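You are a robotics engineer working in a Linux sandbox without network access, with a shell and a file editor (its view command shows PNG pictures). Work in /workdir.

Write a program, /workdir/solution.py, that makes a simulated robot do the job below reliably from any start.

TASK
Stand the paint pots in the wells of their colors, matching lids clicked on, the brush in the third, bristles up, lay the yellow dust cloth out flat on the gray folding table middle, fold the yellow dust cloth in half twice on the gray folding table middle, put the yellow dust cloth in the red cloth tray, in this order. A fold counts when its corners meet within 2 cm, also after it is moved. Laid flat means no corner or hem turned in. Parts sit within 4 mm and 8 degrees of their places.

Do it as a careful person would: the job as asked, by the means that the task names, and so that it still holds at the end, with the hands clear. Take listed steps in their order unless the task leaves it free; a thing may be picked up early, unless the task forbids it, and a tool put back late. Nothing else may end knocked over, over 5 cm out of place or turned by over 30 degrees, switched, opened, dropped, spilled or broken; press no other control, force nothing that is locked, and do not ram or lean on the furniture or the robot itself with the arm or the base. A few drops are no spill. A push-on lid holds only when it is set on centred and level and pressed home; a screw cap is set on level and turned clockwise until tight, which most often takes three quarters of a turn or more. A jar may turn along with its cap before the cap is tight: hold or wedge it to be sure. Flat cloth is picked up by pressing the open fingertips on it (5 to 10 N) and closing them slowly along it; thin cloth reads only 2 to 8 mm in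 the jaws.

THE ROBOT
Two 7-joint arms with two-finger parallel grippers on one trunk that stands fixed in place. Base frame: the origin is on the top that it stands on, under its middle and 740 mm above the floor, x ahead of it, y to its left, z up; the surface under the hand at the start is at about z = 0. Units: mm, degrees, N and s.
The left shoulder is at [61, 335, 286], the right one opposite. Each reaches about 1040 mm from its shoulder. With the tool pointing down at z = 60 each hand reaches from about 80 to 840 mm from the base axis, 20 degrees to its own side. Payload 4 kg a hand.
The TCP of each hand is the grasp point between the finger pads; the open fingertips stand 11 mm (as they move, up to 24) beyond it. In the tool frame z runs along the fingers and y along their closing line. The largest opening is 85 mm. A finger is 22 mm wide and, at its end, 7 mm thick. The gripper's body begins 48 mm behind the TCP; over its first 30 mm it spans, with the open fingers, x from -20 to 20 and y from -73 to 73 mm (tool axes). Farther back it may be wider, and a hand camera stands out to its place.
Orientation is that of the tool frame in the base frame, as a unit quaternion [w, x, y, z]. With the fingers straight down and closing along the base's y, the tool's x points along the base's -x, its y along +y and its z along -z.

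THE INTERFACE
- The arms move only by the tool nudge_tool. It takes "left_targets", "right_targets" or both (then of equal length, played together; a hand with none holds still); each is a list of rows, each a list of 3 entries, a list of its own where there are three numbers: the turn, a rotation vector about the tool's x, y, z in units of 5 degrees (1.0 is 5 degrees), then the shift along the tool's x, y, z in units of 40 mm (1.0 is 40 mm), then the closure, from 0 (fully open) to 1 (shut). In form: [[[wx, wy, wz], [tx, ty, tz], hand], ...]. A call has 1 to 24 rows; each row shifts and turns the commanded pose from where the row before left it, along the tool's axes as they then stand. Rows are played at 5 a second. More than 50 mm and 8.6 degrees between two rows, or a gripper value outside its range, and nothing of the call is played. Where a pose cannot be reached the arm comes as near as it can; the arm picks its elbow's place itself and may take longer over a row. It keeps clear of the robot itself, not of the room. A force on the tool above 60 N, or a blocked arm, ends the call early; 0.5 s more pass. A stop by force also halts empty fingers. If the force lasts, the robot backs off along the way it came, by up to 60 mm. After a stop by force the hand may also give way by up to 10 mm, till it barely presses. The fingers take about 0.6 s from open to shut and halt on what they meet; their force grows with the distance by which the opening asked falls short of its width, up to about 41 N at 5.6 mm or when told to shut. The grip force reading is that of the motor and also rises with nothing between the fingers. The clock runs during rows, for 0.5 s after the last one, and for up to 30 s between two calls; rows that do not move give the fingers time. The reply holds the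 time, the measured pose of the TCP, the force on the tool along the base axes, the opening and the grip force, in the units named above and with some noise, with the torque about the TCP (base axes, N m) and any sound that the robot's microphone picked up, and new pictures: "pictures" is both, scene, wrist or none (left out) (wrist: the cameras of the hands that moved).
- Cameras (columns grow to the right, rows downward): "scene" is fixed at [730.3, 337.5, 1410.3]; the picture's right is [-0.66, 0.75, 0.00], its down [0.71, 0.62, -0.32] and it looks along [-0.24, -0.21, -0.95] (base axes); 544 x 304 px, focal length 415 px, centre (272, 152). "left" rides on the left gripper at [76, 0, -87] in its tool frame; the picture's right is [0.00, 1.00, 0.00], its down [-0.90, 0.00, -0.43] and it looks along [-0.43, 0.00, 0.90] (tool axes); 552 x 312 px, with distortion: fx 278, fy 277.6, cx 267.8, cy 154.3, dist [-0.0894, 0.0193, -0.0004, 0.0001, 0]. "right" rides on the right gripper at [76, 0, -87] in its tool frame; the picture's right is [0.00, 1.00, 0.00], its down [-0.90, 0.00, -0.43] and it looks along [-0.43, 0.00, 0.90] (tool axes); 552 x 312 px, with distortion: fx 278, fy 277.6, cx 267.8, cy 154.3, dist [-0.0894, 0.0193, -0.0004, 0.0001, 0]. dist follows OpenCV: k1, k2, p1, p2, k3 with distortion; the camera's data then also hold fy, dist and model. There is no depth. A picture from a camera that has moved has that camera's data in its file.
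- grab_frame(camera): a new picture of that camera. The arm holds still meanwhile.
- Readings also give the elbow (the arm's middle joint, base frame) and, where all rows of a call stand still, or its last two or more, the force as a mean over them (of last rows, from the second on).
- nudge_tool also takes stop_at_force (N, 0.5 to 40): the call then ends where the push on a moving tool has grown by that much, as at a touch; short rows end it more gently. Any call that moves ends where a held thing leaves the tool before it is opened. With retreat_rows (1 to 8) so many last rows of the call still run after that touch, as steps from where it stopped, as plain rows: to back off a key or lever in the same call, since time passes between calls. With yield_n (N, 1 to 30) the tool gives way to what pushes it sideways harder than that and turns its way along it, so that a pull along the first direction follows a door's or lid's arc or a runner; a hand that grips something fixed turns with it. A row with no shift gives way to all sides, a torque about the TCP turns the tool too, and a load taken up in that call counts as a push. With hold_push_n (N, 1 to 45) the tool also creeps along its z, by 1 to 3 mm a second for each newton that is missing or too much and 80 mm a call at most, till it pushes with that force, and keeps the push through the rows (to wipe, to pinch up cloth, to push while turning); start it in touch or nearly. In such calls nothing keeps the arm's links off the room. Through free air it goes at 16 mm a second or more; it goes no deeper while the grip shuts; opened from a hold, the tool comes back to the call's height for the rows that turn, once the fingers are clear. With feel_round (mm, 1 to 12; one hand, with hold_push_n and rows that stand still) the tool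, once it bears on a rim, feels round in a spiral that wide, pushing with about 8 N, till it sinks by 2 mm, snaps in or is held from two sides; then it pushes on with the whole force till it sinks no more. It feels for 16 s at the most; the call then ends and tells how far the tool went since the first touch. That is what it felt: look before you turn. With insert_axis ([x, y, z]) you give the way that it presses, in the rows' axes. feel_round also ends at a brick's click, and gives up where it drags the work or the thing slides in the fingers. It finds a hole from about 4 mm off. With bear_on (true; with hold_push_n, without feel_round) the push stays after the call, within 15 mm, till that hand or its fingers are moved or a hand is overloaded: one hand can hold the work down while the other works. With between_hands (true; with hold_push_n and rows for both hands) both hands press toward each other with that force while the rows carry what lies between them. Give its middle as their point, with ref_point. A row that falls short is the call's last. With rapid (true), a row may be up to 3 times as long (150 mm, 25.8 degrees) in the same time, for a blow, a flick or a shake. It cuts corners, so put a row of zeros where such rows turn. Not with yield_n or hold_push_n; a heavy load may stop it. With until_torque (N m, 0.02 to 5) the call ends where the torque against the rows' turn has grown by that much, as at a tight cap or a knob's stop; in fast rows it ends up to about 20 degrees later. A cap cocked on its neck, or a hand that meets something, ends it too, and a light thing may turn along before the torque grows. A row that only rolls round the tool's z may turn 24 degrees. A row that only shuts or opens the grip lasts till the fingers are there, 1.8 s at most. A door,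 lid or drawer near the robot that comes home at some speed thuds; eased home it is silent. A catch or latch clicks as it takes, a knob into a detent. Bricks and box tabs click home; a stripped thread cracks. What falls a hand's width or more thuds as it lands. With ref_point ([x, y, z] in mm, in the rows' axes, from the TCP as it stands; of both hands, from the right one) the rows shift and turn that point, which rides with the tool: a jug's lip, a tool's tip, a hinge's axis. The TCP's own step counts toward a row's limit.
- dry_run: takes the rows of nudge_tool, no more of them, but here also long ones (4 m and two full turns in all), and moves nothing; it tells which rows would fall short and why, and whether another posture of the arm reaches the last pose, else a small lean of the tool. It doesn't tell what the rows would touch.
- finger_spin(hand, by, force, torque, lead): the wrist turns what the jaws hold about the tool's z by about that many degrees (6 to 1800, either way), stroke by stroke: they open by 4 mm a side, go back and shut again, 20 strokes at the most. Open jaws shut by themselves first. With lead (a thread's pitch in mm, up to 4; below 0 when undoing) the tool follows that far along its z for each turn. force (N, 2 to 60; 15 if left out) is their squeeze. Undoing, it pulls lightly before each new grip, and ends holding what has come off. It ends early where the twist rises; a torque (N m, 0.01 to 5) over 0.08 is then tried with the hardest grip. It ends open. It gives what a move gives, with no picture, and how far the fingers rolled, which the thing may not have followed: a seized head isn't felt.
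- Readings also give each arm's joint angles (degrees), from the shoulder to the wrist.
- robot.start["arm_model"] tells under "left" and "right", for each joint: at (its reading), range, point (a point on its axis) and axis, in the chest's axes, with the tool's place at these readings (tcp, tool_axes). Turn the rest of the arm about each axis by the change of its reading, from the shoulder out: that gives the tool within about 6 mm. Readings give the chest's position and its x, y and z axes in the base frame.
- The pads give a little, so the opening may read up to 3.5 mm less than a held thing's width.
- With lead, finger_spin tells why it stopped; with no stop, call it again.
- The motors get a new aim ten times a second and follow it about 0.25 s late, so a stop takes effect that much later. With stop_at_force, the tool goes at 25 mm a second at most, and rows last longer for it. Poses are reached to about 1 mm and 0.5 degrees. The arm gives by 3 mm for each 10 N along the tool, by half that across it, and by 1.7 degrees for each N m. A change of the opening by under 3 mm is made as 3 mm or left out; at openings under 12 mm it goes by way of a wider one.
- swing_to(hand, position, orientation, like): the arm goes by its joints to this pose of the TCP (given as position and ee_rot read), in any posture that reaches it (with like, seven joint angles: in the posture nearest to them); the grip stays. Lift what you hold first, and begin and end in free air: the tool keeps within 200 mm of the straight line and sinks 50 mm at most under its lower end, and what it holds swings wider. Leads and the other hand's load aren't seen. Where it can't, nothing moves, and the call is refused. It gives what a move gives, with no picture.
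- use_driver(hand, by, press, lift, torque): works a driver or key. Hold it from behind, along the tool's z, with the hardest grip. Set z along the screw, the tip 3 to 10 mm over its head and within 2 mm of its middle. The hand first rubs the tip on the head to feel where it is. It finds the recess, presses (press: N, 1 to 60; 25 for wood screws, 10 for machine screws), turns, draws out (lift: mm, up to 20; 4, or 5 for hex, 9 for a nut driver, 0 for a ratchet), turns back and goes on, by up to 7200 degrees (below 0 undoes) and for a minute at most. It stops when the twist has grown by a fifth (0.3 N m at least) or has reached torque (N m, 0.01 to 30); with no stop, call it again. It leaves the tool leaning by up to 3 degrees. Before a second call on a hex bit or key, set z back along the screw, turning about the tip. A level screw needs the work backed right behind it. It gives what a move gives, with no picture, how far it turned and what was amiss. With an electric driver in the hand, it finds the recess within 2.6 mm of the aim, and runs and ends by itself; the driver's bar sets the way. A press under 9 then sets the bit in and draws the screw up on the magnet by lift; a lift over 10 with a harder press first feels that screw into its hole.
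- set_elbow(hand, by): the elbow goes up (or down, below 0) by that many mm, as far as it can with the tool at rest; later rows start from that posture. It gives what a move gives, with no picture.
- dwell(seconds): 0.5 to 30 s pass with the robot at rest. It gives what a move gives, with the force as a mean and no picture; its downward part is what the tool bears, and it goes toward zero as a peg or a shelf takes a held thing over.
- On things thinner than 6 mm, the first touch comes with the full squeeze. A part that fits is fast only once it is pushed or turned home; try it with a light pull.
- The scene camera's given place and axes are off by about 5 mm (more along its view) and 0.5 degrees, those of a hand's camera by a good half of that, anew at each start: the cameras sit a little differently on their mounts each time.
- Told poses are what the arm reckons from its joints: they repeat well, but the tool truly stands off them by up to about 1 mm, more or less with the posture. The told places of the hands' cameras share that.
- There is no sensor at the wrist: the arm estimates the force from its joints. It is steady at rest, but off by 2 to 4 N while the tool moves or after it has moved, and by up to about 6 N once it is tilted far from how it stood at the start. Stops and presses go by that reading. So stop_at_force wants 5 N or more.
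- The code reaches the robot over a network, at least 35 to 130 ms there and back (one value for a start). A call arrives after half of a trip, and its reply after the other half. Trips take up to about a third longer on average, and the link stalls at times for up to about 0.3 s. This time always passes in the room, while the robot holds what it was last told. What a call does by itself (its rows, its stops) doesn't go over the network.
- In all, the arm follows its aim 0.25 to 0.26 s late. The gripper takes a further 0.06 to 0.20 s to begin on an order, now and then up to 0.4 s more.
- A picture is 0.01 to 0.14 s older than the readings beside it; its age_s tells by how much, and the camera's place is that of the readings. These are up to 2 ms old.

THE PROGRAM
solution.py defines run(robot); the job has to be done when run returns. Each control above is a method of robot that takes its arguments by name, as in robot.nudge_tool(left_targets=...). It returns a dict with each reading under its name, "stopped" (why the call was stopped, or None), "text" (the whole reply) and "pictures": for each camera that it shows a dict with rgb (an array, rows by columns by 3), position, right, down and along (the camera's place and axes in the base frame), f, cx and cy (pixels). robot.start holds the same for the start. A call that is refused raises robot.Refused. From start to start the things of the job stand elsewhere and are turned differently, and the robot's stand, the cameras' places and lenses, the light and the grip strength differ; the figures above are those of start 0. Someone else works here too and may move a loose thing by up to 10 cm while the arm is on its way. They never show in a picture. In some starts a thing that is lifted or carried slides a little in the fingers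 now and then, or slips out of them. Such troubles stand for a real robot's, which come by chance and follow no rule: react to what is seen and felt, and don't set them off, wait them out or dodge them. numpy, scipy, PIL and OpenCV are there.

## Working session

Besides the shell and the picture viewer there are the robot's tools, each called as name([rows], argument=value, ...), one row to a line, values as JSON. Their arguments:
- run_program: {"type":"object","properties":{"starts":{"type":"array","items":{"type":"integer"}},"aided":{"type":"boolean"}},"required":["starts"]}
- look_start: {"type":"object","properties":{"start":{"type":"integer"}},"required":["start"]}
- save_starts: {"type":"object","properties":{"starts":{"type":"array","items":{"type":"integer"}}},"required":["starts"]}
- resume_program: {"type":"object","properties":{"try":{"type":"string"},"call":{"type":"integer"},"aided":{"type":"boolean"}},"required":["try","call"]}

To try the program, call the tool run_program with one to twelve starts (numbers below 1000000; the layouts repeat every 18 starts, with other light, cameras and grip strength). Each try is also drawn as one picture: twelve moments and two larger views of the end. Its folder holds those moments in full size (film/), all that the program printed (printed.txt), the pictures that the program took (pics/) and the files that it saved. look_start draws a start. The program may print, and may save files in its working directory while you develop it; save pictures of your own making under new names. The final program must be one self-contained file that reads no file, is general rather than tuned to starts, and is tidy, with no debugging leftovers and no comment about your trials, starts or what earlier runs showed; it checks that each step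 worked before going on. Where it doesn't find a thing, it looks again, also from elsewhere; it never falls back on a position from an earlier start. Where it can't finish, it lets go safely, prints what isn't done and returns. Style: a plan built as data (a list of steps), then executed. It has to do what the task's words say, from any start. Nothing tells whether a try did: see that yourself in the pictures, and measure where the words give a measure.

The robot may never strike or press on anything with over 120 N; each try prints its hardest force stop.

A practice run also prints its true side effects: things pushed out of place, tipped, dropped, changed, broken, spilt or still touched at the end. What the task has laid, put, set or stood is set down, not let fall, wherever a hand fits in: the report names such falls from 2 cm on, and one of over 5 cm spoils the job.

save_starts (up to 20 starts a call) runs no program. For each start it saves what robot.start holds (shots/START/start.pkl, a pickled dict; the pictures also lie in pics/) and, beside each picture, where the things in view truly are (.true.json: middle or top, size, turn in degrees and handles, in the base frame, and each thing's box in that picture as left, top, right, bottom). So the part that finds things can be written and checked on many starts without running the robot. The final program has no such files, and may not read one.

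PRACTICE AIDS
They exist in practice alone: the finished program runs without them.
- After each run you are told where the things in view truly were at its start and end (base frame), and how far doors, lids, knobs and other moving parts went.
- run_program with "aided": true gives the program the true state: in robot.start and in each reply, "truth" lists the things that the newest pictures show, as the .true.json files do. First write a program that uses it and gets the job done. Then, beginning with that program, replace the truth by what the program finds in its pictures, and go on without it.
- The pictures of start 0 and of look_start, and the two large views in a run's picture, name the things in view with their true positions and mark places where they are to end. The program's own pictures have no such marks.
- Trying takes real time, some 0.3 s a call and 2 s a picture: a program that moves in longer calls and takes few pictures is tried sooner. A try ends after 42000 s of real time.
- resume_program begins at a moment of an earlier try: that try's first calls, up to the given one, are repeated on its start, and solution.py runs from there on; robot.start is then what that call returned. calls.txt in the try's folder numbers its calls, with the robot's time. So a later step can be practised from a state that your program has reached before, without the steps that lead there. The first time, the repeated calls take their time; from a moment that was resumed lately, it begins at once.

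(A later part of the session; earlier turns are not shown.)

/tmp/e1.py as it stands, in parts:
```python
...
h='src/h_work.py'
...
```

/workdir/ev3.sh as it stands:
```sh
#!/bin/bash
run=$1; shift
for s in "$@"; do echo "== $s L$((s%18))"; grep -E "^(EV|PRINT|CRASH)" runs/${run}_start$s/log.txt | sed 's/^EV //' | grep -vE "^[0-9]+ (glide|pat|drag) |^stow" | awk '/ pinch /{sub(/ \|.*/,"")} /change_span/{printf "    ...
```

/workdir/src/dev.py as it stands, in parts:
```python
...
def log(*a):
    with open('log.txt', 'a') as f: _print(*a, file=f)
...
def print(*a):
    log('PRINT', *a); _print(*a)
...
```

```bash
cd /workdir && sed -n 246,262p src/h_work.py; ./ev3.sh 030 130 131 135 136 137 139
```

```text
    def fold_again(self):
        """Both layers are held if the pinch at the open side is thick and neither layer stays behind on the table."""
        flight = self.handler.plan(self.second_hold(self.corners))
        if not flight:
            raise Trouble("no way to fold the cloth again")
        held, reaches = self.handler.pinch(flight, self.SECOND_FORCE), self.wings(flight)
        mostly, most = reaches[:, :, 0], reaches[:, :, 1]
        uneven = np.any(abs(np.diff(mostly) + 2 * self.SECOND_BIAS) > 11) or np.any(most - mostly > 10)
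        if uneven or np.any(held < (3.8, 3)) or held.max() > 9.5:
            self.handler.put_back(flight, FULL_OPEN)
            raise Trouble("both layers of the cloth could not be taken")
        self.handler.glide(flight)
        self.handler.let_go(flight)
        if not self.lies_folded(self.landed_quarter(flight), 10, 8, 6, 9.5):
            raise Trouble("the second fold is not true")

    def lies_folded(self, corners, *limits):
== 130 L4
PRINT brush: the brush slipped from the fingers
180 see [235,148,153,189] w48.3 c61.1| n37 t 66
202 pinch [2.3 3.6] rl o40 2@34 3@58 s191 $10 at [250 122] c-45
   203 12251 see [346,243,276,277] w8.9 c16.2| n42 t 29
276 pinch [2.3 2.3] lr o40 0@15 1@33 s243 $14 at [290  62] c105
   264 21321 see [285,274,327,274] w6.3 c14.9| n47 t 16
343 pinch [2.3 2.3] rl o40 2@35 3@34 s243 $9 at [250 122] c-45
   261 18383 see [329,277,327,268] w2.1 c5.3| n52 t 6
383 smooth_corners
401 pinch [2.3 2.3] rl o40 2@34 3@34 s243 $8 at [250 122] c-45
   263 20441 see [333,278,327,269] w1.8 c4.8| n57 t 5
441 smooth_corners
462 pinch [2.3 2.3] lr o40 0@34 1@35 s243 $22 at [290  62] c105
   251 8500 see [333,285,259,242] w30.8 c26.4| n61 t 28
526 pinch [2.3 2.3] rl o40 2@35 3@35 s243 $8 at [250 122] c-45
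   259 16570 see [330,278,331,267] w3.4 c5.5| n66 t 5
570 smooth_corners
594 pinch F1 [2.9 2.9] rl o46  s242 $5 at [280 152] c-15
594 wings [[[140,142],[144,144]],[[144,144],[142,143]]]| n68 t 42
   242 0614 see [281,167,274,169] w1.0 c3.6| n70 t 13 03:5 12:14
653 see [281,164,275,165] w1.7 c2.8| n71 t 8 03:5 12:14
PRINT press the crease: the first fold is not true
662 see [280,163,274,164] w1.9 c3.6| n73 t 8 03:5 12:14
680 pinch [3.2 2.3] lr o36 3@36 1@35 s235 $20 at [290  92] c105
   251 16721 see [279,167,270,221] w52.0 c64.3| n77 t 25 03:23
750 pinch [2.9 2.3] lr o40 3@19 1@33 s238 $18 at [310  62] c105
   262 24left the tool set_down<lay<spread
797 see [278,157,297,265] w69.4 c116.5| n82 t 33 03:24
818 pinch [2.3 5.6] rl o40 2@35 3@34 s243 $10 at [230 122] c-45
   263 20870 see [317,348,49,236] w67.4 c29.6| n87 t 26 03:56
896 pinch [2.3 4.9] rl o40 2@34 0@59 s243 $8 at [250 122] c-45
   267 24940 see [290,288,107,269] w18.4 c20.5| n92 t 25 03:79
967 pinch [2.3 2.3] lr o40 0@2 1@34 s243 $14 at [290  62] c105
   254 111004 see [272,273,294,270] w7.9 c13.1| n96 t 28
1023 pinch [2.3 2.3] rl o40 2@34 3@34 s243 $8 at [250 122] c-45
   259 161062 see [330,276,330,270] w5.4 c6.7| n101 t 7
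1074 smooth_corners
1085 see [331,277,329,270] w4.5 c5.9| n103 t 7
1109 pinch F1 [2.3 2.9] rl o46  s243 $5 at [280 152] c-15
1109 wings [[[139,140],[145,146]],[[144,145],[141,141]]]| n105 t 41
   243 01130 see [275,166,277,165] w1.8 c2.6| n107 t 9 03:5 12:5
1170 see [275,166,277,164] w1.2 c2.3| n108 t 6 03:5 12:5
1195 pinch F2 [4.9 3.6] rl o85  s133 $3 at [240  92] c45
1195 wings [[[96,98],[103,104]],[[99,99],[97,98]]]| n110 t 55 03:5 12:5
CAP
== 131 L5
192 see [187,134,223,91] w25.7 c30.1| n36 t 73
214 pinch [2.6 1.9] lr o40 2@34 3@33 s243 $6 at [268  50] c-60
   215 -28260 see [291,222,340,215] w18.0 c18.7| n40 t 34
280 pinch [2.6 2.9] rl o40 3@34 0@33 s295 $9 at [268  50] c15
   309 14324 see [329,237,333,272] w4.2 c6.7| n44 t 22
346 pinch [2.6 3.2] lr o40 0@33 1@32 s243 $5 at [308  50] c90
   260 17left the tool set_down<lay<spread
390 see [332,274,319,269] w8.0 c10.0| n48 t 13
414 pinch [3.2 2.6] lr o40 0@33 1@34 s243 $5 at [308  50] c90
   266 23454 see [328,268,338,277] w1.9 c4.5| n53 t 10
454 smooth_corners
479 pinch F1 [2.9 2.9] rl o46  s243 $7 at [328  20] c150
479 wings [[[143,145],[136,137]],[[145,147],[147,153]]]| n55 t 41
   243 0498 see [278,164,277,167] w1.1 c5.7| n57 t 15 03:4 12:3
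539 see [278,166,276,170] w1.3 c5.8| n58 t 12 03:4 12:3
558 pinch F2 [6.7 3.8] rl o85  s136 $2 at [248  20] c-60
558 wings [[[96,97],[91,93]],[[99,100],[99,101]]]| n60 t 59 03:4 12:3
   136 0581 see [165,139,174,155] w0.9 c17.0| n63 t 22 SPREAD 33 T[2, 3] OB,IT,OT-IB [[27,-19],[18,-21],[23,-17]]
PRINT fold the cloth in half again: the second fold is not true
591 see [167,138,174,156] w0.8 c17.9| n65 t 22 SPREAD 33 T[2, 3] OB,IT,OT-IB [[27,-19],[18,-21],[23,-17]]
608 pinch [1.9] l o36 2@87 s0 $0 at [280  50] c60
630 see [297,191,320,92] w17.1 c20.0| n68 t 36 23:23
648 pinch [1.9 2.6] lr o40 0@78 1@34 s243 $9 at [268  50] c-60
PRINT lay the cloth out flat: the cloth is held too short to be laid out
697 see [250,105,184,76] w12.3 c23.7| n72 t 46 03:43 12:31
717 pinch [1.9 3.2] lr o40 3@19 2@13 s210 $8 at [308  50] c-105
   235 25763 see [236,227,239,202] w86.0 c131.7| n76 t 38 02:57
left the tool rise_to<pinch<g
783 pinch [2.6 0. ] lr o40 0@28 3@20 s243 $5 at [308  50] c90
789 put_back
799 see [211,220,236,216] w73.8 c100.0| n79 t 34 02:45
818 pinch [2.9 2.6] rl o40 1@38 2@34 s191 $7 at [288  50] c60
   213 22859 see [305,221,269,277] w26.8 c35.9| n83 t 43
881 pinch [2.6 2.6] lr o40 2@32 3@43 s191 $8 at [268  50] c75
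   188 -3914 see [266,272,269,261] w7.6 c11.5| n87 t 22
933 pinch [2.6 2.6] rl o40 1@33 2@33 s243 $4 at [268  50] c-45
   266 23973 see [318,279,302,215] w13.9 c14.2| n92 t 29
992 pinch [3.2 1.9] rl o40 2@34 3@22 s243 $6 at [308  20] c60
   239 -41032 see [288,242,336,245] w23.3 c23.1| n96 t 29
1053 pinch [2.6 2.6] rl o40 1@34 2@35 s304 $6 at [308  50] c-45
   321 17left the tool set_down<lay<spread
1093 see [323,275,340,271] w8.2 c22.2| n101 t 12
1101 smooth_corners
1113 see [331,272,338,273] w9.7 c23.1| n104 t 9
1132 pinch [2.6 2.6] rl o40 2@32 3@22 s243 $7 at [308  20] c60
   261 181175 see [331,274,309,268] w17.6 c26.1| n109 t 21
1195 pinch [2.6 2.9] lr o40 0@33 1@34 s243 $5 at [288  20] c-75
CAP
== 135 L9
165 see [181,159,251,184] w61.7 c69.2| n33 t 67 12:93
184 pinch [2.9 2.6] lr o40 2@34 3@33 s243 $19 at [250  22] c-90
   255 12227 see [271,277,334,272] w1.7 c9.0| n37 t 19
254 pinch [2.6 2.6] lr o40 0@33 1@33 s243 $15 at [270  22] c75
   259 16295 see [332,273,334,276] w2.6 c2.7| n42 t 5
295 smooth_corners
317 pinch F1 [3.2 2.9] rl o46  s245 $10 at [230  22] c-30
317 wings [[[138,139],[143,144]],[[144,144],[144,145]]]| n44 t 41
   245 0336 see [279,167,276,167] w0.7 c1.8| n46 t 6 03:3 12:5
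375 see [280,167,276,167] w0.7 c2.3| n47 t 6 03:3 12:4
PRINT press the crease: the first fold is not true
385 see [279,167,275,166] w0.7 c2.4| n49 t 6 03:3 12:4
400 pinch [2.6] r o36 3@141 s0 $1 at [240  52] c105
429 see [341,104,272,158] w23.0 c26.7| n52 t 41 01:45
459 pinch [2.6 2.6] lr o40 1@77 2@40 s304 $28 at [250 -68] c-90
   321 17505 see [323,187,329,282] w36.3 c36.0| n58 t 26 01:69
526 pinch [2.6 2.6] lr o40 3@34 1@58 s191 $12 at [230  22] c75
   203 12567 see [298,281,252,237] w15.3 c23.0| n63 t 26
583 pinch [2.6 2.6] rl o40 2@34 3@34 s243 $12 at [230  82] c-45
   259 16621 see [328,272,329,272] w1.8 c4.3| n68 t 10
621 smooth_corners
660 pinch [2.6 2.6] rl o40 3@34 0@34 s304 $18 at [270  22] c-15
   329 25699 see [331,274,333,263] w3.1 c6.7| n72 t 10
711 smooth_corners
719 see [332,272,332,265] w2.7 c6.0| n74 t 9
746 pinch F1 [3.2 2.9] rl o46  s239 $5 at [230  82] c-15
746 wings [[[139,140],[145,145]],[[146,150],[145,147]]]| n76 t 42
   239 0768 see [275,170,272,170] w1.5 c4.9| n78 t 14 03:3 12:2
806 see [275,168,273,169] w1.4 c4.4| n79 t 8 03:3 12:2
830 pinch F2 [6.1 4.5] rl o85  s136 $2 at [210  -8] c60
830 wings [[[93,94],[nan,nan]],[[99,99],[100,101]]]| n81 t 57 03:3 12:2
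836 put_back
PRINT fold the cloth in half again: both layers of the cloth could not be taken
852 see [255,164,258,165] w4.6 c2.8| n83 t 20 03:2 12:2
868 pinch [2.6] r o36 0@129 s0 $1 at [240  52] c105
896 see [338,189,260,116] w70.0 c70.6| n86 t 36 23:56
917 pinch [6.7 0. ] lr o40 1@62 2@35 s191 $11 at [230  52] c-90
923 put_back
931 see [339,102,269,156] w31.6 c30.8| n89 t 28 23:59
960 pinch [2.6 2.9] rl o40 0@33 1@38 s191 $21 at [250  -8] c60
   117 -741002 see [251,224,345,203] w34.6 c29.5| n93 t 38
1025 pinch [2.6 2.6] rl o40 3@33 0@34 s304 $17 at [250  22] c15
   324 201076 see [326,275,338,270] w2.8 c11.1| n98 t 7
1076 smooth_corners
1097 pinch [2.6 2.6] lr o40 0@33 1@16 s243 $14 at [270  22] c75
   259 161140 see [307,274,281,275] w13.5 c11.7| n103 t 29
1159 pinch [2.6 2.6] lr o40 2@34 3@34 s243 $12 at [270  22] c-105
   262 191198 see [330,277,333,272] w2.0 c3.4| n108 t 6
1198 smooth_corners
CAP
== 136 L10
166 see [284,163,241,202] w74.8 c117.4| n33 t 70
187 pinch [2.8 2.4] rl o40 2@33 3@33 s243 $5 at [272 102] c-45
   251 8238 see [331,278,328,267] w2.7 c4.2| n38 t 8
238 smooth_corners
256 pinch F1 [2.4 2.4] rl o46  s243 $2 at [292  42] c0
256 wings [[[142,144],[140,141]],[[143,143],[142,145]]]| n40 t 43
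   243 0277 see [275,168,275,169] w1.5 c2.8| n42 t 10 03:6 12:4
317 see [275,166,276,165] w1.8 c1.9| n43 t 6 03:6 12:5
338 pinch F2 [4.4 6. ] rl o85  s134 $2 at [272  72] c60
338 wings [[[103,103],[94,95]],[[99,101],[97,98]]]| n45 t 58 03:9 12:6
   134 0365 see [169,127,164,161] w2.6 c13.4| n48 t 30 SPREAD 31 T[0, 1] OB,IT,OT-IB [[27,-16],[11,-11],[16,-1]]
PRINT fold the cloth in half again: the second fold is not true
375 see [169,126,164,160] w3.1 c14.1| n50 t 30 SPREAD 31 T[0, 1] OB,IT,OT-IB [[27,-16],[11,-11],[16,-1]]
390 pinch [0.8] r o36 0@90 s0 $0 at [280 102] c105
395 put_back
407 see [173,125,165,160] w3.0 c14.2| n52 t 29 SPREAD 31 T[0, 1] OB,IT,OT-IB [[26,-16],[10,-12],[16,-1]]
422 pinch [0.] r o38 0@96 s0 $0 at [280 102] c105
427 put_back
440 see [174,125,166,161] w3.1 c13.0| n54 t 29 SPREAD 31 T[0, 1] OB,IT,OT-IB [[26,-16],[10,-12],[20,-10]]
453 pinch [2.8] r o40 0@93 s0 $0 at [280 102] c105
480 see [174,159,210,154] w18.1 c37.4| n57 t 67 03:47 23:55
505 pinch [2.  2.4] lr o40 0@61 1@35 s191 $11 at [292 102] c60
   179 -12542 see [292,266,301,213] w22.5 c28.5| n62 t 29
563 pinch [2.8 2.8] rl o40 2@33 3@31 s243 $4 at [272 102] c-60
   262 19610 see [332,275,302,268] w4.5 c4.2| n67 t 16
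634 pinch [2.4 2.4] lr o40 0@36 1@35 s243 $9 at [252  72] c120
   254 11676 see [327,271,326,274] w1.7 c6.1| n72 t 7
676 smooth_corners
694 pinch F1 [2.4 2.4] rl o46  s243 $9 at [252 102] c-15
694 wings [[[143,144],[139,139]],[[142,144],[141,142]]]| n74 t 42
   243 0713 see [275,166,277,163] w1.3 c2.1| n76 t 12 03:6 12:3
752 see [275,166,277,163] w1.3 c1.8| n77 t 12 03:6 12:3
780 pinch F2 [6.4 2.8] rl o85  s132 $2 at [272  72] c60
780 wings [[[100,101],[99,100]],[[99,100],[96,97]]]| n79 t 59 03:5 12:3
787 put_back
PRINT fold the cloth in half again: both layers of the cloth could not be taken
805 see [275,165,256,164] w8.7 c6.8| n81 t 17 03:4 12:3
827 pinch [2.8 2.4] lr o36 3@28 1@33 s235 $21 at [232  72] c105
   259 24872 see [326,273,327,271] w3.3 c3.5| n86 t 8
872 smooth_corners
891 pinch F1 [2.4 2.4] rl o46  s242 $18 at [272 102] c-15
891 wings [[[138,140],[118,139]],[[142,143],[143,144]]]| n88 t 40
   242 0911 see [279,170,272,168] w1.5 c3.7| n90 t 15 03:7 12:7
950 see [279,171,273,163] w2.0 c2.4| n91 t 9 03:7 12:8
PRINT press the crease: the first fold is not true
960 see [278,170,273,163] w1.9 c2.8| n93 t 9 03:7 12:8
982 pinch [2.] r o36 3@138 s0 $0 at [280 102] c105
1012 see [279,139,292,176] w22.2 c28.2| n96 t 38 23:65
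1032 pinch [4.8 2. ] lr o40 1@22 2@24 s191 $14 at [312 102] c-120
   213 221066 see [275,189,265,282] w59.8 c77.9| n100 t 44
1091 pinch [2.4 2.8] rl o40 2@36 3@22 s243 $5 at [272 102] c-45
   256 131133 see [333,276,328,266] w4.5 c18.3| n105 t 27
1155 smooth_corners
1159 see [331,276,332,267] w2.4 c10.0| n106 t 20
1177 pinch [2.8 2.4] rl o40 2@34 3@29 s243 $5 at [272 102] c-45
   259 16CAP
== 137 L11
169 see [237,172,174,169] w44.4 c28.5| n35 t 61
190 pinch [2.1 1.6] rl o40 2@34 3@33 s243 $10 at [270 180] c-30
   247 4232 see [333,272,300,270] w4.2 c5.0| n40 t 18
253 pinch [2.3 2.3] lr o40 0@35 1@35 s243 $19 at [250  60] c90
   253 10290 see [331,271,328,276] w3.7 c4.2| n45 t 9
290 smooth_corners
314 pinch F1 [2.3 2.9] rl o46  s243 $11 at [270 150] c-15
314 wings [[[144,145],[145,146]],[[141,142],[143,144]]]| n47 t 41
   243 0333 see [279,169,275,169] w1.8 c4.3| n49 t 12 03:9 12:6
372 see [279,165,275,165] w2.0 c2.5| n50 t 7 03:9 12:5
396 pinch F2 [4.7 3.6] rl o85  s133 $3 at [270 120] c45
396 wings [[[100,102],[100,101]],[[103,106],[nan,nan]]]| n52 t 57 03:5 12:4
   133 0420 see [182,136,163,144] w2.3 c12.1| n54 t 28 SPREAD 24 T[0, 1] OB,IT,OT-IB [[9,-5],[-4,13],[-6,12]]
PRINT fold the cloth in half again: the second fold is not true
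429 see [183,135,162,142] w1.9 c13.1| n56 t 28 SPREAD 24 T[0, 1] OB,IT,OT-IB [[9,-5],[-4,13],[-6,12]]
442 pinch [2.1] r o36 0@89 s0 $0 at [260 150] c90
471 see [339,204,233,153] w66.2 c80.6| n59 t 41 23:69
496 pinch [0.  2.1] rl o40 0@8 1@69 s191 $27 at [330 240] c30
501 put_back
513 see [350,188,223,175] w61.6 c75.2| n62 t 36 23:72
541 pinch [2.3] r o40 1@35 s0 $4 at [260 150] c90
589 see [413,205,208,167] w49.1 c58.0| n65 t 40
611 pinch [2.3 4.4] rl o40 3@33 0@16 s243 $11 at [270 180] c-30
   239 -4651 see [302,198,248,225] w26.3 c20.7| n69 t 41
672 pinch [2.3 2.3] lr o40 1@35 2@33 s304 $18 at [310 240] c150
   316 12730 see [336,270,325,271] w3.5 c7.6| n75 t 17
742 smooth_corners
767 see [335,271,328,270] w2.7 c3.0| n78 t 7
794 pinch F1 [2.9 2.9] rl o46  s241 $12 at [250 120] c-30
794 wings [[[145,149],[138,146]],[[145,146],[143,147]]]| n80 t 41
   241 0814 see [275,166,274,170] w3.0 c3.0| n82 t 12 03:5 12:6
852 see [276,167,273,166] w1.8 c3.0| n83 t 12 03:4 12:5
876 pinch F2 [4.7 2.9] rl o85  s134 $4 at [270 120] c45
876 wings [[[99,100],[100,101]],[[108,109],[95,98]]]| n85 t 57 03:5 12:3
882 put_back
PRINT fold the cloth in half again: both layers of the cloth could not be taken
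896 see [270,166,261,165] w4.8 c3.2| n87 t 17 03:4 12:2
911 pinch [2.3 2.3] lr o36 3@35 1@34 s235 $22 at [250  30] c75
   246 11947 see [243,168,298,172] w16.8 c18.6| n92 t 49 03:29
973 pinch [2.3 2.3] lr o40 3@14 1@35 s243 $20 at [250  30] c90
   263 201007 see [341,257,298,275] w9.3 c5.7| n96 t 25
1028 pinch [2.9 2.3] lr o40 2@33 3@30 s243 $17 at [290 150] c-105
   254 111075 see [330,272,295,274] w3.1 c3.1| n101 t 17
1113 pinch [2.9 3.1] rl o40 2@34 3@35 s243 $13 at [270 180] c-30
   260 171160 see [334,275,302,273] w1.4 c2.5| n106 t 21
1180 pinch [2.3 2.3] lr o40 0@36 1@36 s243 $20 at [250  60] c90
   258 15CAP
== 139 L13
167 see [209,187,214,138] w24.2 c31.5| n33 t 53
left the tool rise_to<pinch<g
185 pinch [0. 4.] rl o40 3@32 0@46 s243 $9 at [290  50] c30
191 put_back
200 see [350,153,265,252] w81.7 c176.3| n36 t 49
226 pinch [2.8 2.5] rl o40 2@33 3@33 s243 $13 at [250  50] c-60
   263 20270 see [334,279,329,265] w2.0 c3.9| n40 t 8
270 smooth_corners
294 pinch F1 [2.8 2.8] rl o46  s242 $3 at [330  50] c-15
294 wings [[[142,143],[141,142]],[[143,143],[143,146]]]| n42 t 40
   242 0316 see [273,170,276,168] w1.5 c4.2| n44 t 14 03:6 12:4
357 see [273,166,276,164] w2.0 c3.2| n45 t 9 03:5 12:5
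381 pinch F2 [4.  3.2] rl o85  s133 $3 at [250  50] c60
381 wings [[[107,107],[94,95]],[[104,106],[nan,nan]]]| n47 t 56 03:12 12:5
   133 0406 see [177,140,170,167] w7.8 c10.3| n49 t 20 SPREAD 35 T[0, 1] OB,IT,OT-IB [[33,-11],[21,-1],[25,2]]
PRINT fold the cloth in half again: the second fold is not true
416 see [178,139,168,166] w8.1 c12.0| n51 t 20 SPREAD 35 T[0, 1] OB,IT,OT-IB [[33,-11],[21,-1],[25,2]]
429 pinch [0.8] r o36 0@88 s0 $0 at [240  80] c150
435 put_back
446 see [175,141,171,164] w9.1 c11.5| n53 t 20 SPREAD 36 T[0, 1] OB,IT,OT-IB [[33,-12],[22,-2],[26,0]]
461 pinch [1.5] r o38 0@94 s0 $0 at [240  80] c150
466 put_back
476 see [172,143,169,155] w8.5 c11.9| n55 t 25 SPREAD 36 T[0, 1] OB,IT,OT-IB [[33,-15],[25,-5],[33,-7]]
491 pinch [3.5] r o40 1@83 s0 $0 at [240  80] c150
518 see [157,199,205,152] w15.2 c31.0| n58 t 51 03:41 12:33
549 pinch [7.2 2.8] rl o40 2@4 3@40 s243 $5 at [270  80] c-60
   204 -39604 see [158,147,282,141] w19.5 c35.0| n63 t 39 12:59
624 pinch [2.5 2.5] rl o40 2@57 3@21 s191 $7 at [290  20] c60
   156 -35679 see [215,197,167,195] w20.4 c20.1| n68 t 37 02:85
698 pinch [2.5 2.5] lr o40 3@11 0@34 s243 $7 at [290  50] c90
   263 20745 see [317,239,338,259] w23.7 c22.0| n73 t 22
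766 pinch [3.5 2.8] rl o40 1@8 2@28 s304 $7 at [310  50] c-45
   321 17801 see [331,234,335,257] w14.2 c20.9| n78 t 17
818 pinch [2.5 2. ] lr o40 0@32 1@28 s243 $7 at [270  20] c-90
   227 -16849 see [333,271,314,271] w31.6 c40.7| n82 t 20
875 pinch [2.8 2. ] lr o40 2@33 3@45 s191 $4 at [290  50] c75
   206 15left the tool set_down<lay<spread
910 see [329,265,328,278] w21.3 c24.2| n86 t 20
935 pinch [2.8 2.8] lr o40 2@32 3@29 s243 $5 at [290  50] c90
   267 24left the tool set_down<lay<spread
978 see [322,273,327,274] w8.0 c19.4| n90 t 10
1000 smooth_corners
1005 see [325,275,329,272] w8.0 c19.7| n92 t 9
1024 pinch [2.8 2.8] lr o40 0@35 1@15 s243 $6 at [250  50] c-60
   259 161079 see [274,263,276,268] w3.0 c15.5| n96 t 11
1098 pinch [2.5 2.8] rl o40 1@29 2@34 s243 $6 at [270  50] c-45
   264 211140 see [339,261,297,254] w23.9 c21.1| n101 t 33
1157 pinch [2.5 2.8] lr o40 0@71 1@33 s191 $7 at [250  50] c-60
   211 201198 see [332,277,334,271] w1.9 c16.7| n106 t 12
CAP
```

```bash
cd /workdir && for f in g_cloth h_work f_sheet b_plan; do diff old/src_028/$f.py src/$f.py; done | cut -c1-220
```

```text
36a37
>     clockwise: float = 0.0      # the cost of each degree that the cloth is turned that way, which tends to skew it
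171c172,173
<         shares = np.r_[0, 0, 0.33, 0.67, [1] * (1 + len(glide))]
---
>         shares = np.r_[0, 0, 0, 0.33, 0.67, [1] * (1 + len(glide))]
>         spans = np.r_[0, min(hold.span, apart(places[0], places[-1])), [hold.span] * (len(shares) - 2)]
176,177c178,179
<             keys[:, :, :2] = centre + (ends - onward * glide[-1, 0] - centre)[:, None] * shares[:, None] + half * hold.span / 2
<             keys[:, 5:, :2] += onward[:, None] * glide[:, :1]
---
>             keys[:, :, :2] = centre + (ends - onward * glide[-1, 0] - centre)[:, None] * shares[:, None] + half * spans[:, None] / 2
>             keys[:, 6:, :2] += onward[:, None] * glide[:, :1]
179c181
<             keys[:, :, 2] = np.r_[max(min(110.0, hold.drop / 2), tip_of(low)[2]), [hold.drop + 45] * 4, glide[:, 1]]
---
>             keys[:, :, 2] = np.r_[max(min(110.0, hold.drop / 2), tip_of(low)[2]), [hold.drop + 45] * 5, glide[:, 1]]
183c185
<             keys[:, :, 3] = low[3] + turns[:, None] * shares + twist * np.r_[0, 0.5, [1] * (3 + len(glide))]
---
>             keys[:, :, 3] = low[3] + turns[:, None] * shares + twist * np.r_[0, 0.5, 0.5, [1] * (3 + len(glide))]
205c207
<             total = cost + rows[:, 0] + (turns / 120) ** 2 + np.maximum(0, ahead @ hold.rear)
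---
>             total = cost + rows[:, 0] + (turns / 120) ** 2 + np.maximum(0, ahead @ hold.rear) - hold.clockwise * np.minimum(0, turns)
222c224
<             eased, flight.keys = self.body.polish(flight.keys, np.r_[[0.02] * (len(hold.glide) + 4), 0.1, 0.3])
---
>             eased, flight.keys = self.body.polish(flight.keys, np.r_[[0.02] * (len(hold.glide) + 5), 0.1, 0.3])
294c296
<         hands, wide = list(flight.keys), [keys[2] for keys in flight.keys.values()]
---
>         hands, wide = list(flight.keys), [keys[3] for keys in flight.keys.values()]
305c307
<         self.body.play_out(Path(*hands).through(flight.part(1, 2), 130).through([[p] for p in widened(-slack)], 190).wait(1))
---
>         self.body.play_out(Path(*hands).through(flight.part(1, 2), 130).through(flight.part(2, 3), 190).wait(1))
320c322
<         first, second = flight.part(2)
---
>         first, second = flight.part(3)
336c338
<         self.body.play_out(Path(*hands).through(flight.part(2, 7), 190).wait(4))
---
>         self.body.play_out(Path(*hands).through(flight.part(3, 8), 190).wait(4))
338c340
<         self.body.play_out(Path(*hands).through(flight.part(7, 9), 150).through(flight.part(9, 11), 90))
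---
>         self.body.play_out(Path(*hands).through(flight.part(8, 10), 150).through(flight.part(10, 12), 90))
7c7
< HALF, QUARTER = np.array([276.0, 167.0]), np.array([168.0, 140.0])
---
> HALF, QUARTER = np.array([276.0, 167.0]), np.array([168.0, 139.0])
18c18
<     SECOND_INSETS, SECOND_FORCE, SECOND_BIAS = (16, 14), 14, 3.5
---
>     SECOND_INSETS, SECOND_FORCE, SECOND_BIAS = (16, 14), 14, 5.5
29c29
<         self.misses, self.creased = 0, False
---
>         self.rounds, self.misses, self.creased = 0, 0, False
31a32,36
>     @property
>     def leeway(self):
>         """A factor on the limits of the checks: where many rounds have failed, the camera may be measuring a little off."""
>         return 1 + 0.04 * np.clip(self.rounds - 5, 0, 7)
> 
150c155
<         scene.heap, self.shunned = [], []
---
>         scene.heap, self.shunned, self.rounds = [], [], self.rounds + 1
188c193
<                                 rear=-5 * heading(laid.course) if laid else np.zeros(2), then=second_holds)
---
>                                 bias=1.0, clockwise=0.12, rear=-5 * heading(laid.course) if laid else np.zeros(2), then=second_holds)
228a234
>         slack += 4 * (self.leeway - 1)
240,257d245
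<     def take_both_layers(self):
<         """Pinches the cloth that is folded once. Both layers are held if the open side is thick and neither stays behind."""
<         for _ in range(3):
<             flight = self.handler.plan(self.second_hold(self.corners))
<             if not flight:
<                 break
<             held, reaches = self.handler.pinch(flight, self.SECOND_FORCE), self.wings(flight)
<             mostly, most = reaches[:, :, 0], reaches[:, :, 1]
<             uneven = np.any(abs(np.diff(mostly) + 2 * self.SECOND_BIAS) > 11) or np.any(most - mostly > 10)
<             if np.all(held > (4.2, 3)) and held.max() < 9.5 and not uneven:
<                 return flight
<             self.handler.put_back(flight, FULL_OPEN)
<             sheet = self.see(360, self.corners)
<             self.corners = ordered(sheet.quad(), self.corners)
<             if not sheet.fits(HALF, 32, 8, 10, 8.5):
<                 break
<         raise Trouble("both layers of the cloth could not be taken")
< 
259c247,256
<         flight = self.take_both_layers()
---
>         """Both layers are held if the pinch at the open side is thick and neither layer stays behind on the table."""
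>         flight = self.handler.plan(self.second_hold(self.corners))
>         if not flight:
>             raise Trouble("no way to fold the cloth again")
>         held, reaches = self.handler.pinch(flight, self.SECOND_FORCE), self.wings(flight)
>         mostly, most = reaches[:, :, 0], reaches[:, :, 1]
>         uneven = np.any(abs(np.diff(mostly) + 2 * self.SECOND_BIAS) > 11) or np.any(most - mostly > 10)
>         if uneven or np.any(held < (3.8, 3)) or held.max() > 9.5:
>             self.handler.put_back(flight, FULL_OPEN)
>             raise Trouble("both layers of the cloth could not be taken")
262c259
<         if not self.lies_folded(self.landed_quarter(flight), 12, 12, 9, 9):
---
>         if not self.lies_folded(self.landed_quarter(flight), 10, 8, 6, 9.5):
269c266
<         return sheet.fits(QUARTER, *limits)
---
>         return sheet.fits(QUARTER, *np.multiply(limits, self.leeway))
321c318
<         if hand.opening < 2.5:
---
>         if hand.opening < 3.3:
323c320
<             raise Trouble("the fingers missed the folded cloth")
---
>             raise Trouble("the fingers did not take all four layers")
325,328d321
<         if self.gapes(hand):
<             self.near, self.folds = self.scene.middle + (120, 70), 0
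<             body.travel({hand: moved(hand.aim, self.near - hand.aim[:2])})
<             raise Trouble("a corner of the folded cloth is not in the fingers")
335c328
<         if not self.lies_folded(spun(self.corners - self.corners.mean(0), turn) + tray.xy, 12, 12, 12, 12):
---
>         if not self.lies_folded(spun(self.corners - self.corners.mean(0), turn) + tray.xy, 12, 12, 8, 16):
337,341d329
< 
<     def gapes(self, hand):
<         """Whether the folded cloth hangs open, as it does when a corner has dropped: it then fills more of the hand's view."""
<         view = self.scene.shoot(hand)
<         return (is_yellow(view.colours) * view.clear).mean() > 0.088
14c14
<                        (78, 0, 0, -97, 33), (45, 0, 0, -120, 30)])
---
>                        (78, 0, 0, -97, 33), (45, 0, 0, -120, 30), (-20, 0, 0, -92, 32)])
158,160d157
<     def clear_of(self, balls):
<         return tightest(gap_between(self.balls, COARSE_RADII, balls, COARSE_RADII), 10, 45)
< 
247a245
>         between = gap_between(trials[0].balls, COARSE_RADII, trials[1].balls, COARSE_RADII)
249c247
<             + 2 * trials[0].clear_of(trials[1].balls)
---
>             + 2 * tightest(between, 10, 45) + tightest(between[:, -4:], 21, 30)
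```

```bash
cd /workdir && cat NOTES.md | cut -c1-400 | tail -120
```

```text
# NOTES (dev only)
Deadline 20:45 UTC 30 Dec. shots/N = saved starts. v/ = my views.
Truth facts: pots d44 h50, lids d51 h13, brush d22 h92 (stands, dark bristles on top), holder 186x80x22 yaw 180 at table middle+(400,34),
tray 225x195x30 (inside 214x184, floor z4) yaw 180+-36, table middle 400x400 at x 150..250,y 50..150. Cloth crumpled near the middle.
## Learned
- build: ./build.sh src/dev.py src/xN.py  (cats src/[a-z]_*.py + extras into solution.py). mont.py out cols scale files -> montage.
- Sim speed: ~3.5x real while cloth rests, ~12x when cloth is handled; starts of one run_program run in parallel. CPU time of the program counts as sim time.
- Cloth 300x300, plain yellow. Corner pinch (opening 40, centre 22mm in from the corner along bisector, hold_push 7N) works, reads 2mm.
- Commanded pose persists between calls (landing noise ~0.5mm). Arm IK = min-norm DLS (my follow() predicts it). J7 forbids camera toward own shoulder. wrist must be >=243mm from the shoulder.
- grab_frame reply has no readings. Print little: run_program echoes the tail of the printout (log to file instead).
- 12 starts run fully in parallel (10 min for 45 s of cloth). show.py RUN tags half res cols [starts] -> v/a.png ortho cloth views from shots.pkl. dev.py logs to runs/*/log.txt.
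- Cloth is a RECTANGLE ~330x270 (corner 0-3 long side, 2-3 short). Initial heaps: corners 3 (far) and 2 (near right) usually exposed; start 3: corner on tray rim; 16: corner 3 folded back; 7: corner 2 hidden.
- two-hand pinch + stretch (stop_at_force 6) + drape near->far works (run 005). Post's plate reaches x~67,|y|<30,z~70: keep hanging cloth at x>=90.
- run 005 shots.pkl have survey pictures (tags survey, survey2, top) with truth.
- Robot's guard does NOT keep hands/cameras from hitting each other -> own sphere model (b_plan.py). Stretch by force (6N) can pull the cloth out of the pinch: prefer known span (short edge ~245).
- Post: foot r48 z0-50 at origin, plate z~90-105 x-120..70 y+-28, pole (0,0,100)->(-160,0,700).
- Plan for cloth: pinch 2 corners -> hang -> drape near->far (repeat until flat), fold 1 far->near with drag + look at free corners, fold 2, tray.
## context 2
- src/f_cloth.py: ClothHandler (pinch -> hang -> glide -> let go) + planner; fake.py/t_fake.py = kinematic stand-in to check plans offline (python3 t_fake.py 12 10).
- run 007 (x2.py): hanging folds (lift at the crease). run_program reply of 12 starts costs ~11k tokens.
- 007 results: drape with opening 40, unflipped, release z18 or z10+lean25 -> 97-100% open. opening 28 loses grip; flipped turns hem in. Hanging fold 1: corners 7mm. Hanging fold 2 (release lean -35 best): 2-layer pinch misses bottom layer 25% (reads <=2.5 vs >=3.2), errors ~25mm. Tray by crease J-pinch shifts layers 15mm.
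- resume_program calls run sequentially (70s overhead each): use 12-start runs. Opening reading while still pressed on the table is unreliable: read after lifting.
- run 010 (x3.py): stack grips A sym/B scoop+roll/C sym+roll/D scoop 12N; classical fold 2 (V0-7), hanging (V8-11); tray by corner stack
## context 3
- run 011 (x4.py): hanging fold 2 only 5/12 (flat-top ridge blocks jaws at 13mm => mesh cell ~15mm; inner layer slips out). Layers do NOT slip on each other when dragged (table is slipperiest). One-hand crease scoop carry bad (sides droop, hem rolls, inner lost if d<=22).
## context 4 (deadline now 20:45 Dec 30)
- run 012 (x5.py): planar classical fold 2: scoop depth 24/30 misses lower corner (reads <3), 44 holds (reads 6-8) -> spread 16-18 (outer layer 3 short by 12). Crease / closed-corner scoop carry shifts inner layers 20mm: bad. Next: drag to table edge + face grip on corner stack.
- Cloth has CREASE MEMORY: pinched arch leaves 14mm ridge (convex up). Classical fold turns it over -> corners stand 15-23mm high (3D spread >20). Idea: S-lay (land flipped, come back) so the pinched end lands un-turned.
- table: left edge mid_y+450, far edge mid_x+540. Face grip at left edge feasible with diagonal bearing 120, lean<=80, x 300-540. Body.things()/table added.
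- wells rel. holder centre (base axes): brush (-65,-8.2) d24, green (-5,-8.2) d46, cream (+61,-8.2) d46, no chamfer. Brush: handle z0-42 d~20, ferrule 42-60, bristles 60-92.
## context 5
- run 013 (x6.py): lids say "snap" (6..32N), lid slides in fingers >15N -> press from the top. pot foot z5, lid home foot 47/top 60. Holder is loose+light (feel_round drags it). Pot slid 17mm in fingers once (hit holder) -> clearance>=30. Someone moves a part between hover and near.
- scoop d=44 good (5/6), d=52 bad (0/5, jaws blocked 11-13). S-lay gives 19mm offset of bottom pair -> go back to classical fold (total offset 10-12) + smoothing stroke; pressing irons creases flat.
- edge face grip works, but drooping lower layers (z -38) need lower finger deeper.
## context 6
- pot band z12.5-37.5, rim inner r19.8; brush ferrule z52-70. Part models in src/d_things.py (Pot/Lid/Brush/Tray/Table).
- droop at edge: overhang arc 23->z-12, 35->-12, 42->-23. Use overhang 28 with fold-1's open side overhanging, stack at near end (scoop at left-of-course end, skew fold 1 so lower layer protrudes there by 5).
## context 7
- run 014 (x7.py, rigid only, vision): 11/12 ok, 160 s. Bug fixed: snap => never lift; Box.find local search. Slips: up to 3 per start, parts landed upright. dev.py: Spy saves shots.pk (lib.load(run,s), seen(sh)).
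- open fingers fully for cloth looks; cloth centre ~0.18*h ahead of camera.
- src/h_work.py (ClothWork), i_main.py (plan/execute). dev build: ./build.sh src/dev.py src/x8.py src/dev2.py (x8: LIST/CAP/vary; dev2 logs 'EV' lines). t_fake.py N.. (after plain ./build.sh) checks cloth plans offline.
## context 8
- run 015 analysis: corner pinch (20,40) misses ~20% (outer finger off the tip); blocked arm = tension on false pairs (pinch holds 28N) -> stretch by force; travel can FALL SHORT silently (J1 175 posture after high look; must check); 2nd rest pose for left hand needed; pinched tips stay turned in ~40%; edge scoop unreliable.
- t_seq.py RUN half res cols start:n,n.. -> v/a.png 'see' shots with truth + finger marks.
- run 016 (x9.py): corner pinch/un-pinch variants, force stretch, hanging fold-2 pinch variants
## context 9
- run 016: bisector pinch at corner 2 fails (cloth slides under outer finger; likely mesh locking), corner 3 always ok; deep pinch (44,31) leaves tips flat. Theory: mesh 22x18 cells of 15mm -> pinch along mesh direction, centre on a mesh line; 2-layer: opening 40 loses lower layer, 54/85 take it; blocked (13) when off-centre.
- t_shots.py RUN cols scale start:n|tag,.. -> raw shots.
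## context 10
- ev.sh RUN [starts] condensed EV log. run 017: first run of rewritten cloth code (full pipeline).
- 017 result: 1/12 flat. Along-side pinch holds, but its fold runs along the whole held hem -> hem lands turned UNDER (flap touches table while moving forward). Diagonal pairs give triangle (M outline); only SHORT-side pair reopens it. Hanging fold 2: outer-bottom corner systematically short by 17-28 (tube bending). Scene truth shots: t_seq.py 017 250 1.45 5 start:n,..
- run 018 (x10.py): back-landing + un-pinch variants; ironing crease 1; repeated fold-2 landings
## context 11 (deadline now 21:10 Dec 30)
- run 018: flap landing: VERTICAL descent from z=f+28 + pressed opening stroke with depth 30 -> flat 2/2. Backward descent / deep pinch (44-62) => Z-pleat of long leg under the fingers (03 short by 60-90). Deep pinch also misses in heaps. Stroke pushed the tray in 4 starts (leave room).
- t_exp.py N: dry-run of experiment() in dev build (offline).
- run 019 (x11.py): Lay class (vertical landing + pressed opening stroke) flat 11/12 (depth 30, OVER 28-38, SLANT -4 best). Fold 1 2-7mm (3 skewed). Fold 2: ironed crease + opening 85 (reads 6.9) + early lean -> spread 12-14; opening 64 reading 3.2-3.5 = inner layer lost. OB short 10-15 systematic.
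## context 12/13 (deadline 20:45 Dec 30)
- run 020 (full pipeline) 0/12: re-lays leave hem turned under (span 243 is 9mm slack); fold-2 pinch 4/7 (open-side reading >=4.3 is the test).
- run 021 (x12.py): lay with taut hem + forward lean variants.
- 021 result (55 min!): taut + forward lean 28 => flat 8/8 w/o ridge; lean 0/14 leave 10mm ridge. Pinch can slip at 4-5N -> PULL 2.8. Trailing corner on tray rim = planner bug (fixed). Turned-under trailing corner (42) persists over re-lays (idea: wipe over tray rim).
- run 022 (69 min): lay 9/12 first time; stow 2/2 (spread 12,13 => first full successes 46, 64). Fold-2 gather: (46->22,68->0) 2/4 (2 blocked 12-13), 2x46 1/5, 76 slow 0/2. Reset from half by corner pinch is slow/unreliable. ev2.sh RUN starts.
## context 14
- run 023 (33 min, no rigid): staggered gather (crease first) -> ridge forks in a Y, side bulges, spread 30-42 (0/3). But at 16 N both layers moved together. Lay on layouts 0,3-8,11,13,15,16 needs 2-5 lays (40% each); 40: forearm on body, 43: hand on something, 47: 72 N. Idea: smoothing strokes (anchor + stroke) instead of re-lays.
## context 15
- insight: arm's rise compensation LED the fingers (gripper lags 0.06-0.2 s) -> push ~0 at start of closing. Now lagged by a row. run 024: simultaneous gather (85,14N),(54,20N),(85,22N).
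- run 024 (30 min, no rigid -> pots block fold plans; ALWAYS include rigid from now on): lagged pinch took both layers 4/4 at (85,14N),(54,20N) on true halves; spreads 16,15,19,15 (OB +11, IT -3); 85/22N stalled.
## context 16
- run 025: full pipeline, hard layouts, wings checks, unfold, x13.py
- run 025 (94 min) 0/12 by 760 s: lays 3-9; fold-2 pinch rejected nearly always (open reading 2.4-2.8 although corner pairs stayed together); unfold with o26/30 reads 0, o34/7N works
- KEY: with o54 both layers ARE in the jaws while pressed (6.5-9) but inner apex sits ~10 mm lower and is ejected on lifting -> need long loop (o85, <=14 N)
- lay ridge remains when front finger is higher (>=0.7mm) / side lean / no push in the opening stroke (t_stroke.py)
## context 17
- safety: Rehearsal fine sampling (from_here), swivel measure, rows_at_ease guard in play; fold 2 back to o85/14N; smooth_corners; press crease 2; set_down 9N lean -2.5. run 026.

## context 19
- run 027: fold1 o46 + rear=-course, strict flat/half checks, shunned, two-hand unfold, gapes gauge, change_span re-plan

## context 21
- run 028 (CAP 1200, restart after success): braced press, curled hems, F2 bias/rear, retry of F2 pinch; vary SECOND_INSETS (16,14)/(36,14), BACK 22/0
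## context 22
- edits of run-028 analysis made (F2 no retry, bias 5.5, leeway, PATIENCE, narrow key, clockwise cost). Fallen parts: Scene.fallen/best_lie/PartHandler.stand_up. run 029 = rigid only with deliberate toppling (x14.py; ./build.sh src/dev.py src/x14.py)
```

```bash
cd /workdir && cat > t_f2.py <<'EOF'
import sys,re,glob
for run in sys.argv[1:]:
  for d in sorted(glob.glob(f'runs/{run}_start*')):
    L=[l.strip() for l in open(d+'/log.txt') if l.startswith(('EV','PRINT','VARY'))]
    v=[l for l in L if l.startswith('VARY')]; v=v[0][5:13] if v else ''
    for i,l in enumerate(L):
        if ' pinch F2 ' in l:
            prev=[x for x in L[:i] if ' see ' in x][-1]
            m=re.search(r'F2 (\[.*?\]) (\w+) .*span (\d+) cost (\d+) at (\[.*?\]) (c-?\d+)',l)
            w=L[i+1]; ww=re.search(r'wings (\S+)',w).group(1); W=eval(ww.replace('nan','-999'))
            diffs=[h[1][0]-h[0][0] if min(h[0][0],h[1][0])>0 else None for h in W]
            c=lambda x:' '.join(re.findall(r'(?:03|12):\d+',x))
            nxt=[x for x in L[i+2:i+6] if ' see ' in x or 'put_back' in x]
            res='' if not nxt else 'PUTBACK' if 'put_back' in nxt[0] else re.sub(r'.*see (\S+ \S+ \S+).*(SPREAD.*|\b0[13]:.*)',r'\1 \2',nxt[0]).replace('OB,IT,OT-IB','')
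            print(d[5:].replace('_start',':'),v,l.split()[1],m.group(1),m.group(2),m.group(6),'|',c(prev),'>',c(w),'| d',diffs,'|',res)
EOF
python3 t_f2.py 028 030
```

```text
028:100 (36, 14) 343 [3.9 3.6] rl c60 | 03:3 12:4 > 03:3 12:5 | d [-2, 2] | PUTBACK
028:100 (36, 14) 382 [12.5  3.6] rl c60 | 03:4 12:6 > 03:2 12:9 | d [None, 0] | PUTBACK
028:100 (36, 14) 588 [3.9 3.9] rl c60 | 03:10 12:5 > 03:18 12:3 | d [-3, 6] | PUTBACK
028:100 (36, 14) 630 [4.4 3.9] rl c60 | 03:17 12:3 > 03:19 12:3 | d [None, None] | [171,132,160,146] w3.0 c11.3 SPREAD 24 T[2, 3]  [[7,-6],[-1,1],[22,-8]]
028:101 (16, 14) 327 [4.8 3.7] rl c45 | 03:4 12:8 > 03:3 12:5 | d [-1, 1] | [167,137,171,139] w1.4 c8.3 SPREAD 13 T[0, 1]  [[6,-5],[-5,-4],[-4,-1]]
028:101 (16, 14) 1171 [4.8 6. ] rl c-15 | 03:12 12:3 > 03:14 12:2 | d [2, -1] | [173,146,170,140] w1.1 c3.7 SPREAD 17 T[0, 1]  [[13,-8],[-2,-5],[3,-6]]
028:103 (36, 14) 816 [3.9 6.4] rl c60 | 03:2 12:3 > 03:3 12:3 | d [-2, 1] | PUTBACK
028:103 (36, 14) 854 [8.1 3.2] rl c60 | 03:2 12:3 > 03:3 12:3 | d [None, None] | [176,139,164,151] w1.3 c10.0 SPREAD 22 T[0, 1]  [[19,-11],[14,-1],[20,1]]
028:103 (36, 14) 1145 [4.4 3.2] rl c60 | 03:2 12:6 > 03:2 12:5 | d [-4, -4] | [173,131,163,148] w1.9 c6.5 SPREAD 17 T[0, 1]  [[8,-1],[-7,8],[-2,7]]
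028:104 (16, 14) 455 [3.6 2.8] rl c45 | 03:7 12:5 > 03:8 12:2 | d [-4, -10] | PUTBACK
028:104 (16, 14) 500 [4.4 3.6] rl c45 | 03:8 12:2 > 03:13 12:3 | d [None, None] | [173,129,172,158] w7.1 c19.5 SPREAD 42 T[2, 3]  [[10,-3],[-24,21],[-3,13]]
028:104 (16, 14) 822 [4.8 3.6] rl c45 | 03:8 12:6 > 03:21 12:6 | d [-8, -1] | [164,141,172,161] w2.6 c7.4 SPREAD 35 T[2, 3]  [[10,-4],[-17,7],[16,-5]]
028:106 (16, 14) 608 [4.4 4. ] rl c45 | 03:13 12:5 > 03:17 12:5 | d [8, 0] | PUTBACK
028:106 (16, 14) 654 [4.4 4. ] rl c45 | 03:18 12:4 > 03:20 12:5 | d [-3, None] | [167,143,161,145] w4.9 c5.9 SPREAD 50 T[2, 3]  [[11,-6],[-1,5],[18,37]]
028:107 (36, 14) 343 [4.3 4.3] rl c60 | 03:3 12:5 > 03:2 12:3 | d [None, -4] | [166,135,172,142] w2.5 c7.2 SPREAD 11 T[0, 1]  [[7,-3],[-1,0],[4,-1]]
028:108 (16, 14) 494 [4.  2.9] lr c15 | 03:5 12:11 > 03:2 12:24 | d [-3, -12] | PUTBACK
028:109 (36, 14) 336 [3.2 3.5] rl c45 | 03:2 12:6 > 03:2 12:19 | d [10, 2] | PUTBACK
028:109 (36, 14) 380 [3.5 3.5] rl c45 | 03:2 12:14 > 03:20 12:14 | d [0, None] | PUTBACK
028:109 (36, 14) 572 [4.5 3.5] rl c45 | 03:3 12:7 > 03:12 12:8 | d [-1, 0] | [168,142,164,139] w2.5 c3.1 SPREAD 17 T[2, 3]  [[8,-4],[-4,-5],[-4,3]]
028:109 (36, 14) 949 [4.8 3.5] rl c45 | 03:4 12:5 > 03:3 12:7 | d [4, 3] | [167,141,169,137] w7.0 c4.6 SPREAD 20 T[2, 3]  [[13,-2],[-3,3],[-6,4]]
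028:97 (16, 14) 541 [4.7 5.3] rl c45 | 03:6 12:5 > 03:4 12:3 | d [-13, 1] | [170,145,169,144] w1.1 c5.4 SPREAD 10 T[0, 1]  [[8,-6],[2,-2],[6,-5]]
028:97 (16, 14) 1027 [4.3 4.7] rl c45 | 03:8 12:3 > 03:8 12:3 | d [-2, -1] | [166,143,170,143] w0.9 c2.6 SPREAD 18 T[0, 1]  [[13,-3],[-5,-1],[-3,1]]
028:98 (36, 14) 458 [4.3 3.7] rl c45 | 03:3 12:3 > 03:6 12:3 | d [3, 2] | [169,138,166,143] w1.2 c5.1 SPREAD 16 T[0, 1]  [[13,-5],[-2,-8],[-2,-5]]
028:98 (36, 14) 954 [4.3 4. ] rl c45 | 03:4 12:5 > 03:4 12:4 | d [1, 3] | [168,141,169,143] w0.9 c4.8 SPREAD 13 T[0, 1]  [[11,-6],[-1,-6],[-2,-5]]
028:99 (16, 14) 454 [4.9 3.4] rl c60 | 03:2 12:7 > 03:2 12:7 | d [None, 0] | [171,143,168,142] w1.5 c5.8 SPREAD 11 T[0, 1]  [[8,-4],[-1,-9],[8,-7]]
028:99 (16, 14) 938 [5.7 3.4] rl c60 | 03:4 12:12 > 03:4 12:16 | d [-5, -2] | [169,139,172,147] w2.6 c8.9 SPREAD 24 T[0, 1]  [[9,-5],[-2,3],[15,-2]]
030:123  540 [4.3 6.5] rl c45 | 03:8 12:4 > 03:5 12:4 | d [10, 3] | PUTBACK
030:124  706 [4.1 3.5] rl c45 | 03:2 12:2 > 03:3 12:2 | d [-4, -1] | [168,144,171,133] w3.9 c8.9 SPREAD 15 T[2, 3]  [[11,-3],[-4,-1],[-1,-1]]
030:125  429 [5.3 3.6] rl c60 | 03:4 12:4 > 03:10 12:3 | d [-1, 6] | PUTBACK
030:125  978 [4.8 3.9] rl c60 | 03:5 12:4 > 03:4 12:3 | d [-3, 4] | PUTBACK
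030:128  393 [4.1 4.3] lr c-120 | 03:2 12:4 > 03:2 12:10 | d [-9, 2] | PUTBACK
030:130  1195 [4.9 3.6] rl c45 | 03:5 12:5 > 03:5 12:5 | d [7, -2] | 
030:131  558 [6.7 3.8] rl c-60 | 03:4 12:3 > 03:4 12:3 | d [-5, 0] | [165,139,174,155] w0.9 c17.0 SPREAD 33 T[2, 3]  [[27,-19],[18,-21],[23,-17]]
030:135  830 [6.1 4.5] rl c60 | 03:3 12:2 > 03:3 12:2 | d [None, 1] | PUTBACK
030:136  338 [4.4 6. ] rl c60 | 03:6 12:5 > 03:9 12:6 | d [-9, -2] | [169,127,164,161] w2.6 c13.4 SPREAD 31 T[0, 1]  [[27,-16],[11,-11],[16,-1]]
030:136  780 [6.4 2.8] rl c60 | 03:6 12:3 > 03:5 12:3 | d [-1, -3] | PUTBACK
030:137  396 [4.7 3.6] rl c45 | 03:9 12:5 > 03:5 12:4 | d [0, None] | [182,136,163,144] w2.3 c12.1 SPREAD 24 T[0, 1]  [[9,-5],[-4,13],[-6,12]]
030:137  876 [4.7 2.9] rl c45 | 03:4 12:5 > 03:5 12:3 | d [1, -13] | PUTBACK
030:139  381 [4.  3.2] rl c60 | 03:5 12:5 > 03:12 12:5 | d [-13, None] | [177,140,170,167] w7.8 c10.3 SPREAD 35 T[0, 1]  [[33,-11],[21,-1],[25,2]]
```

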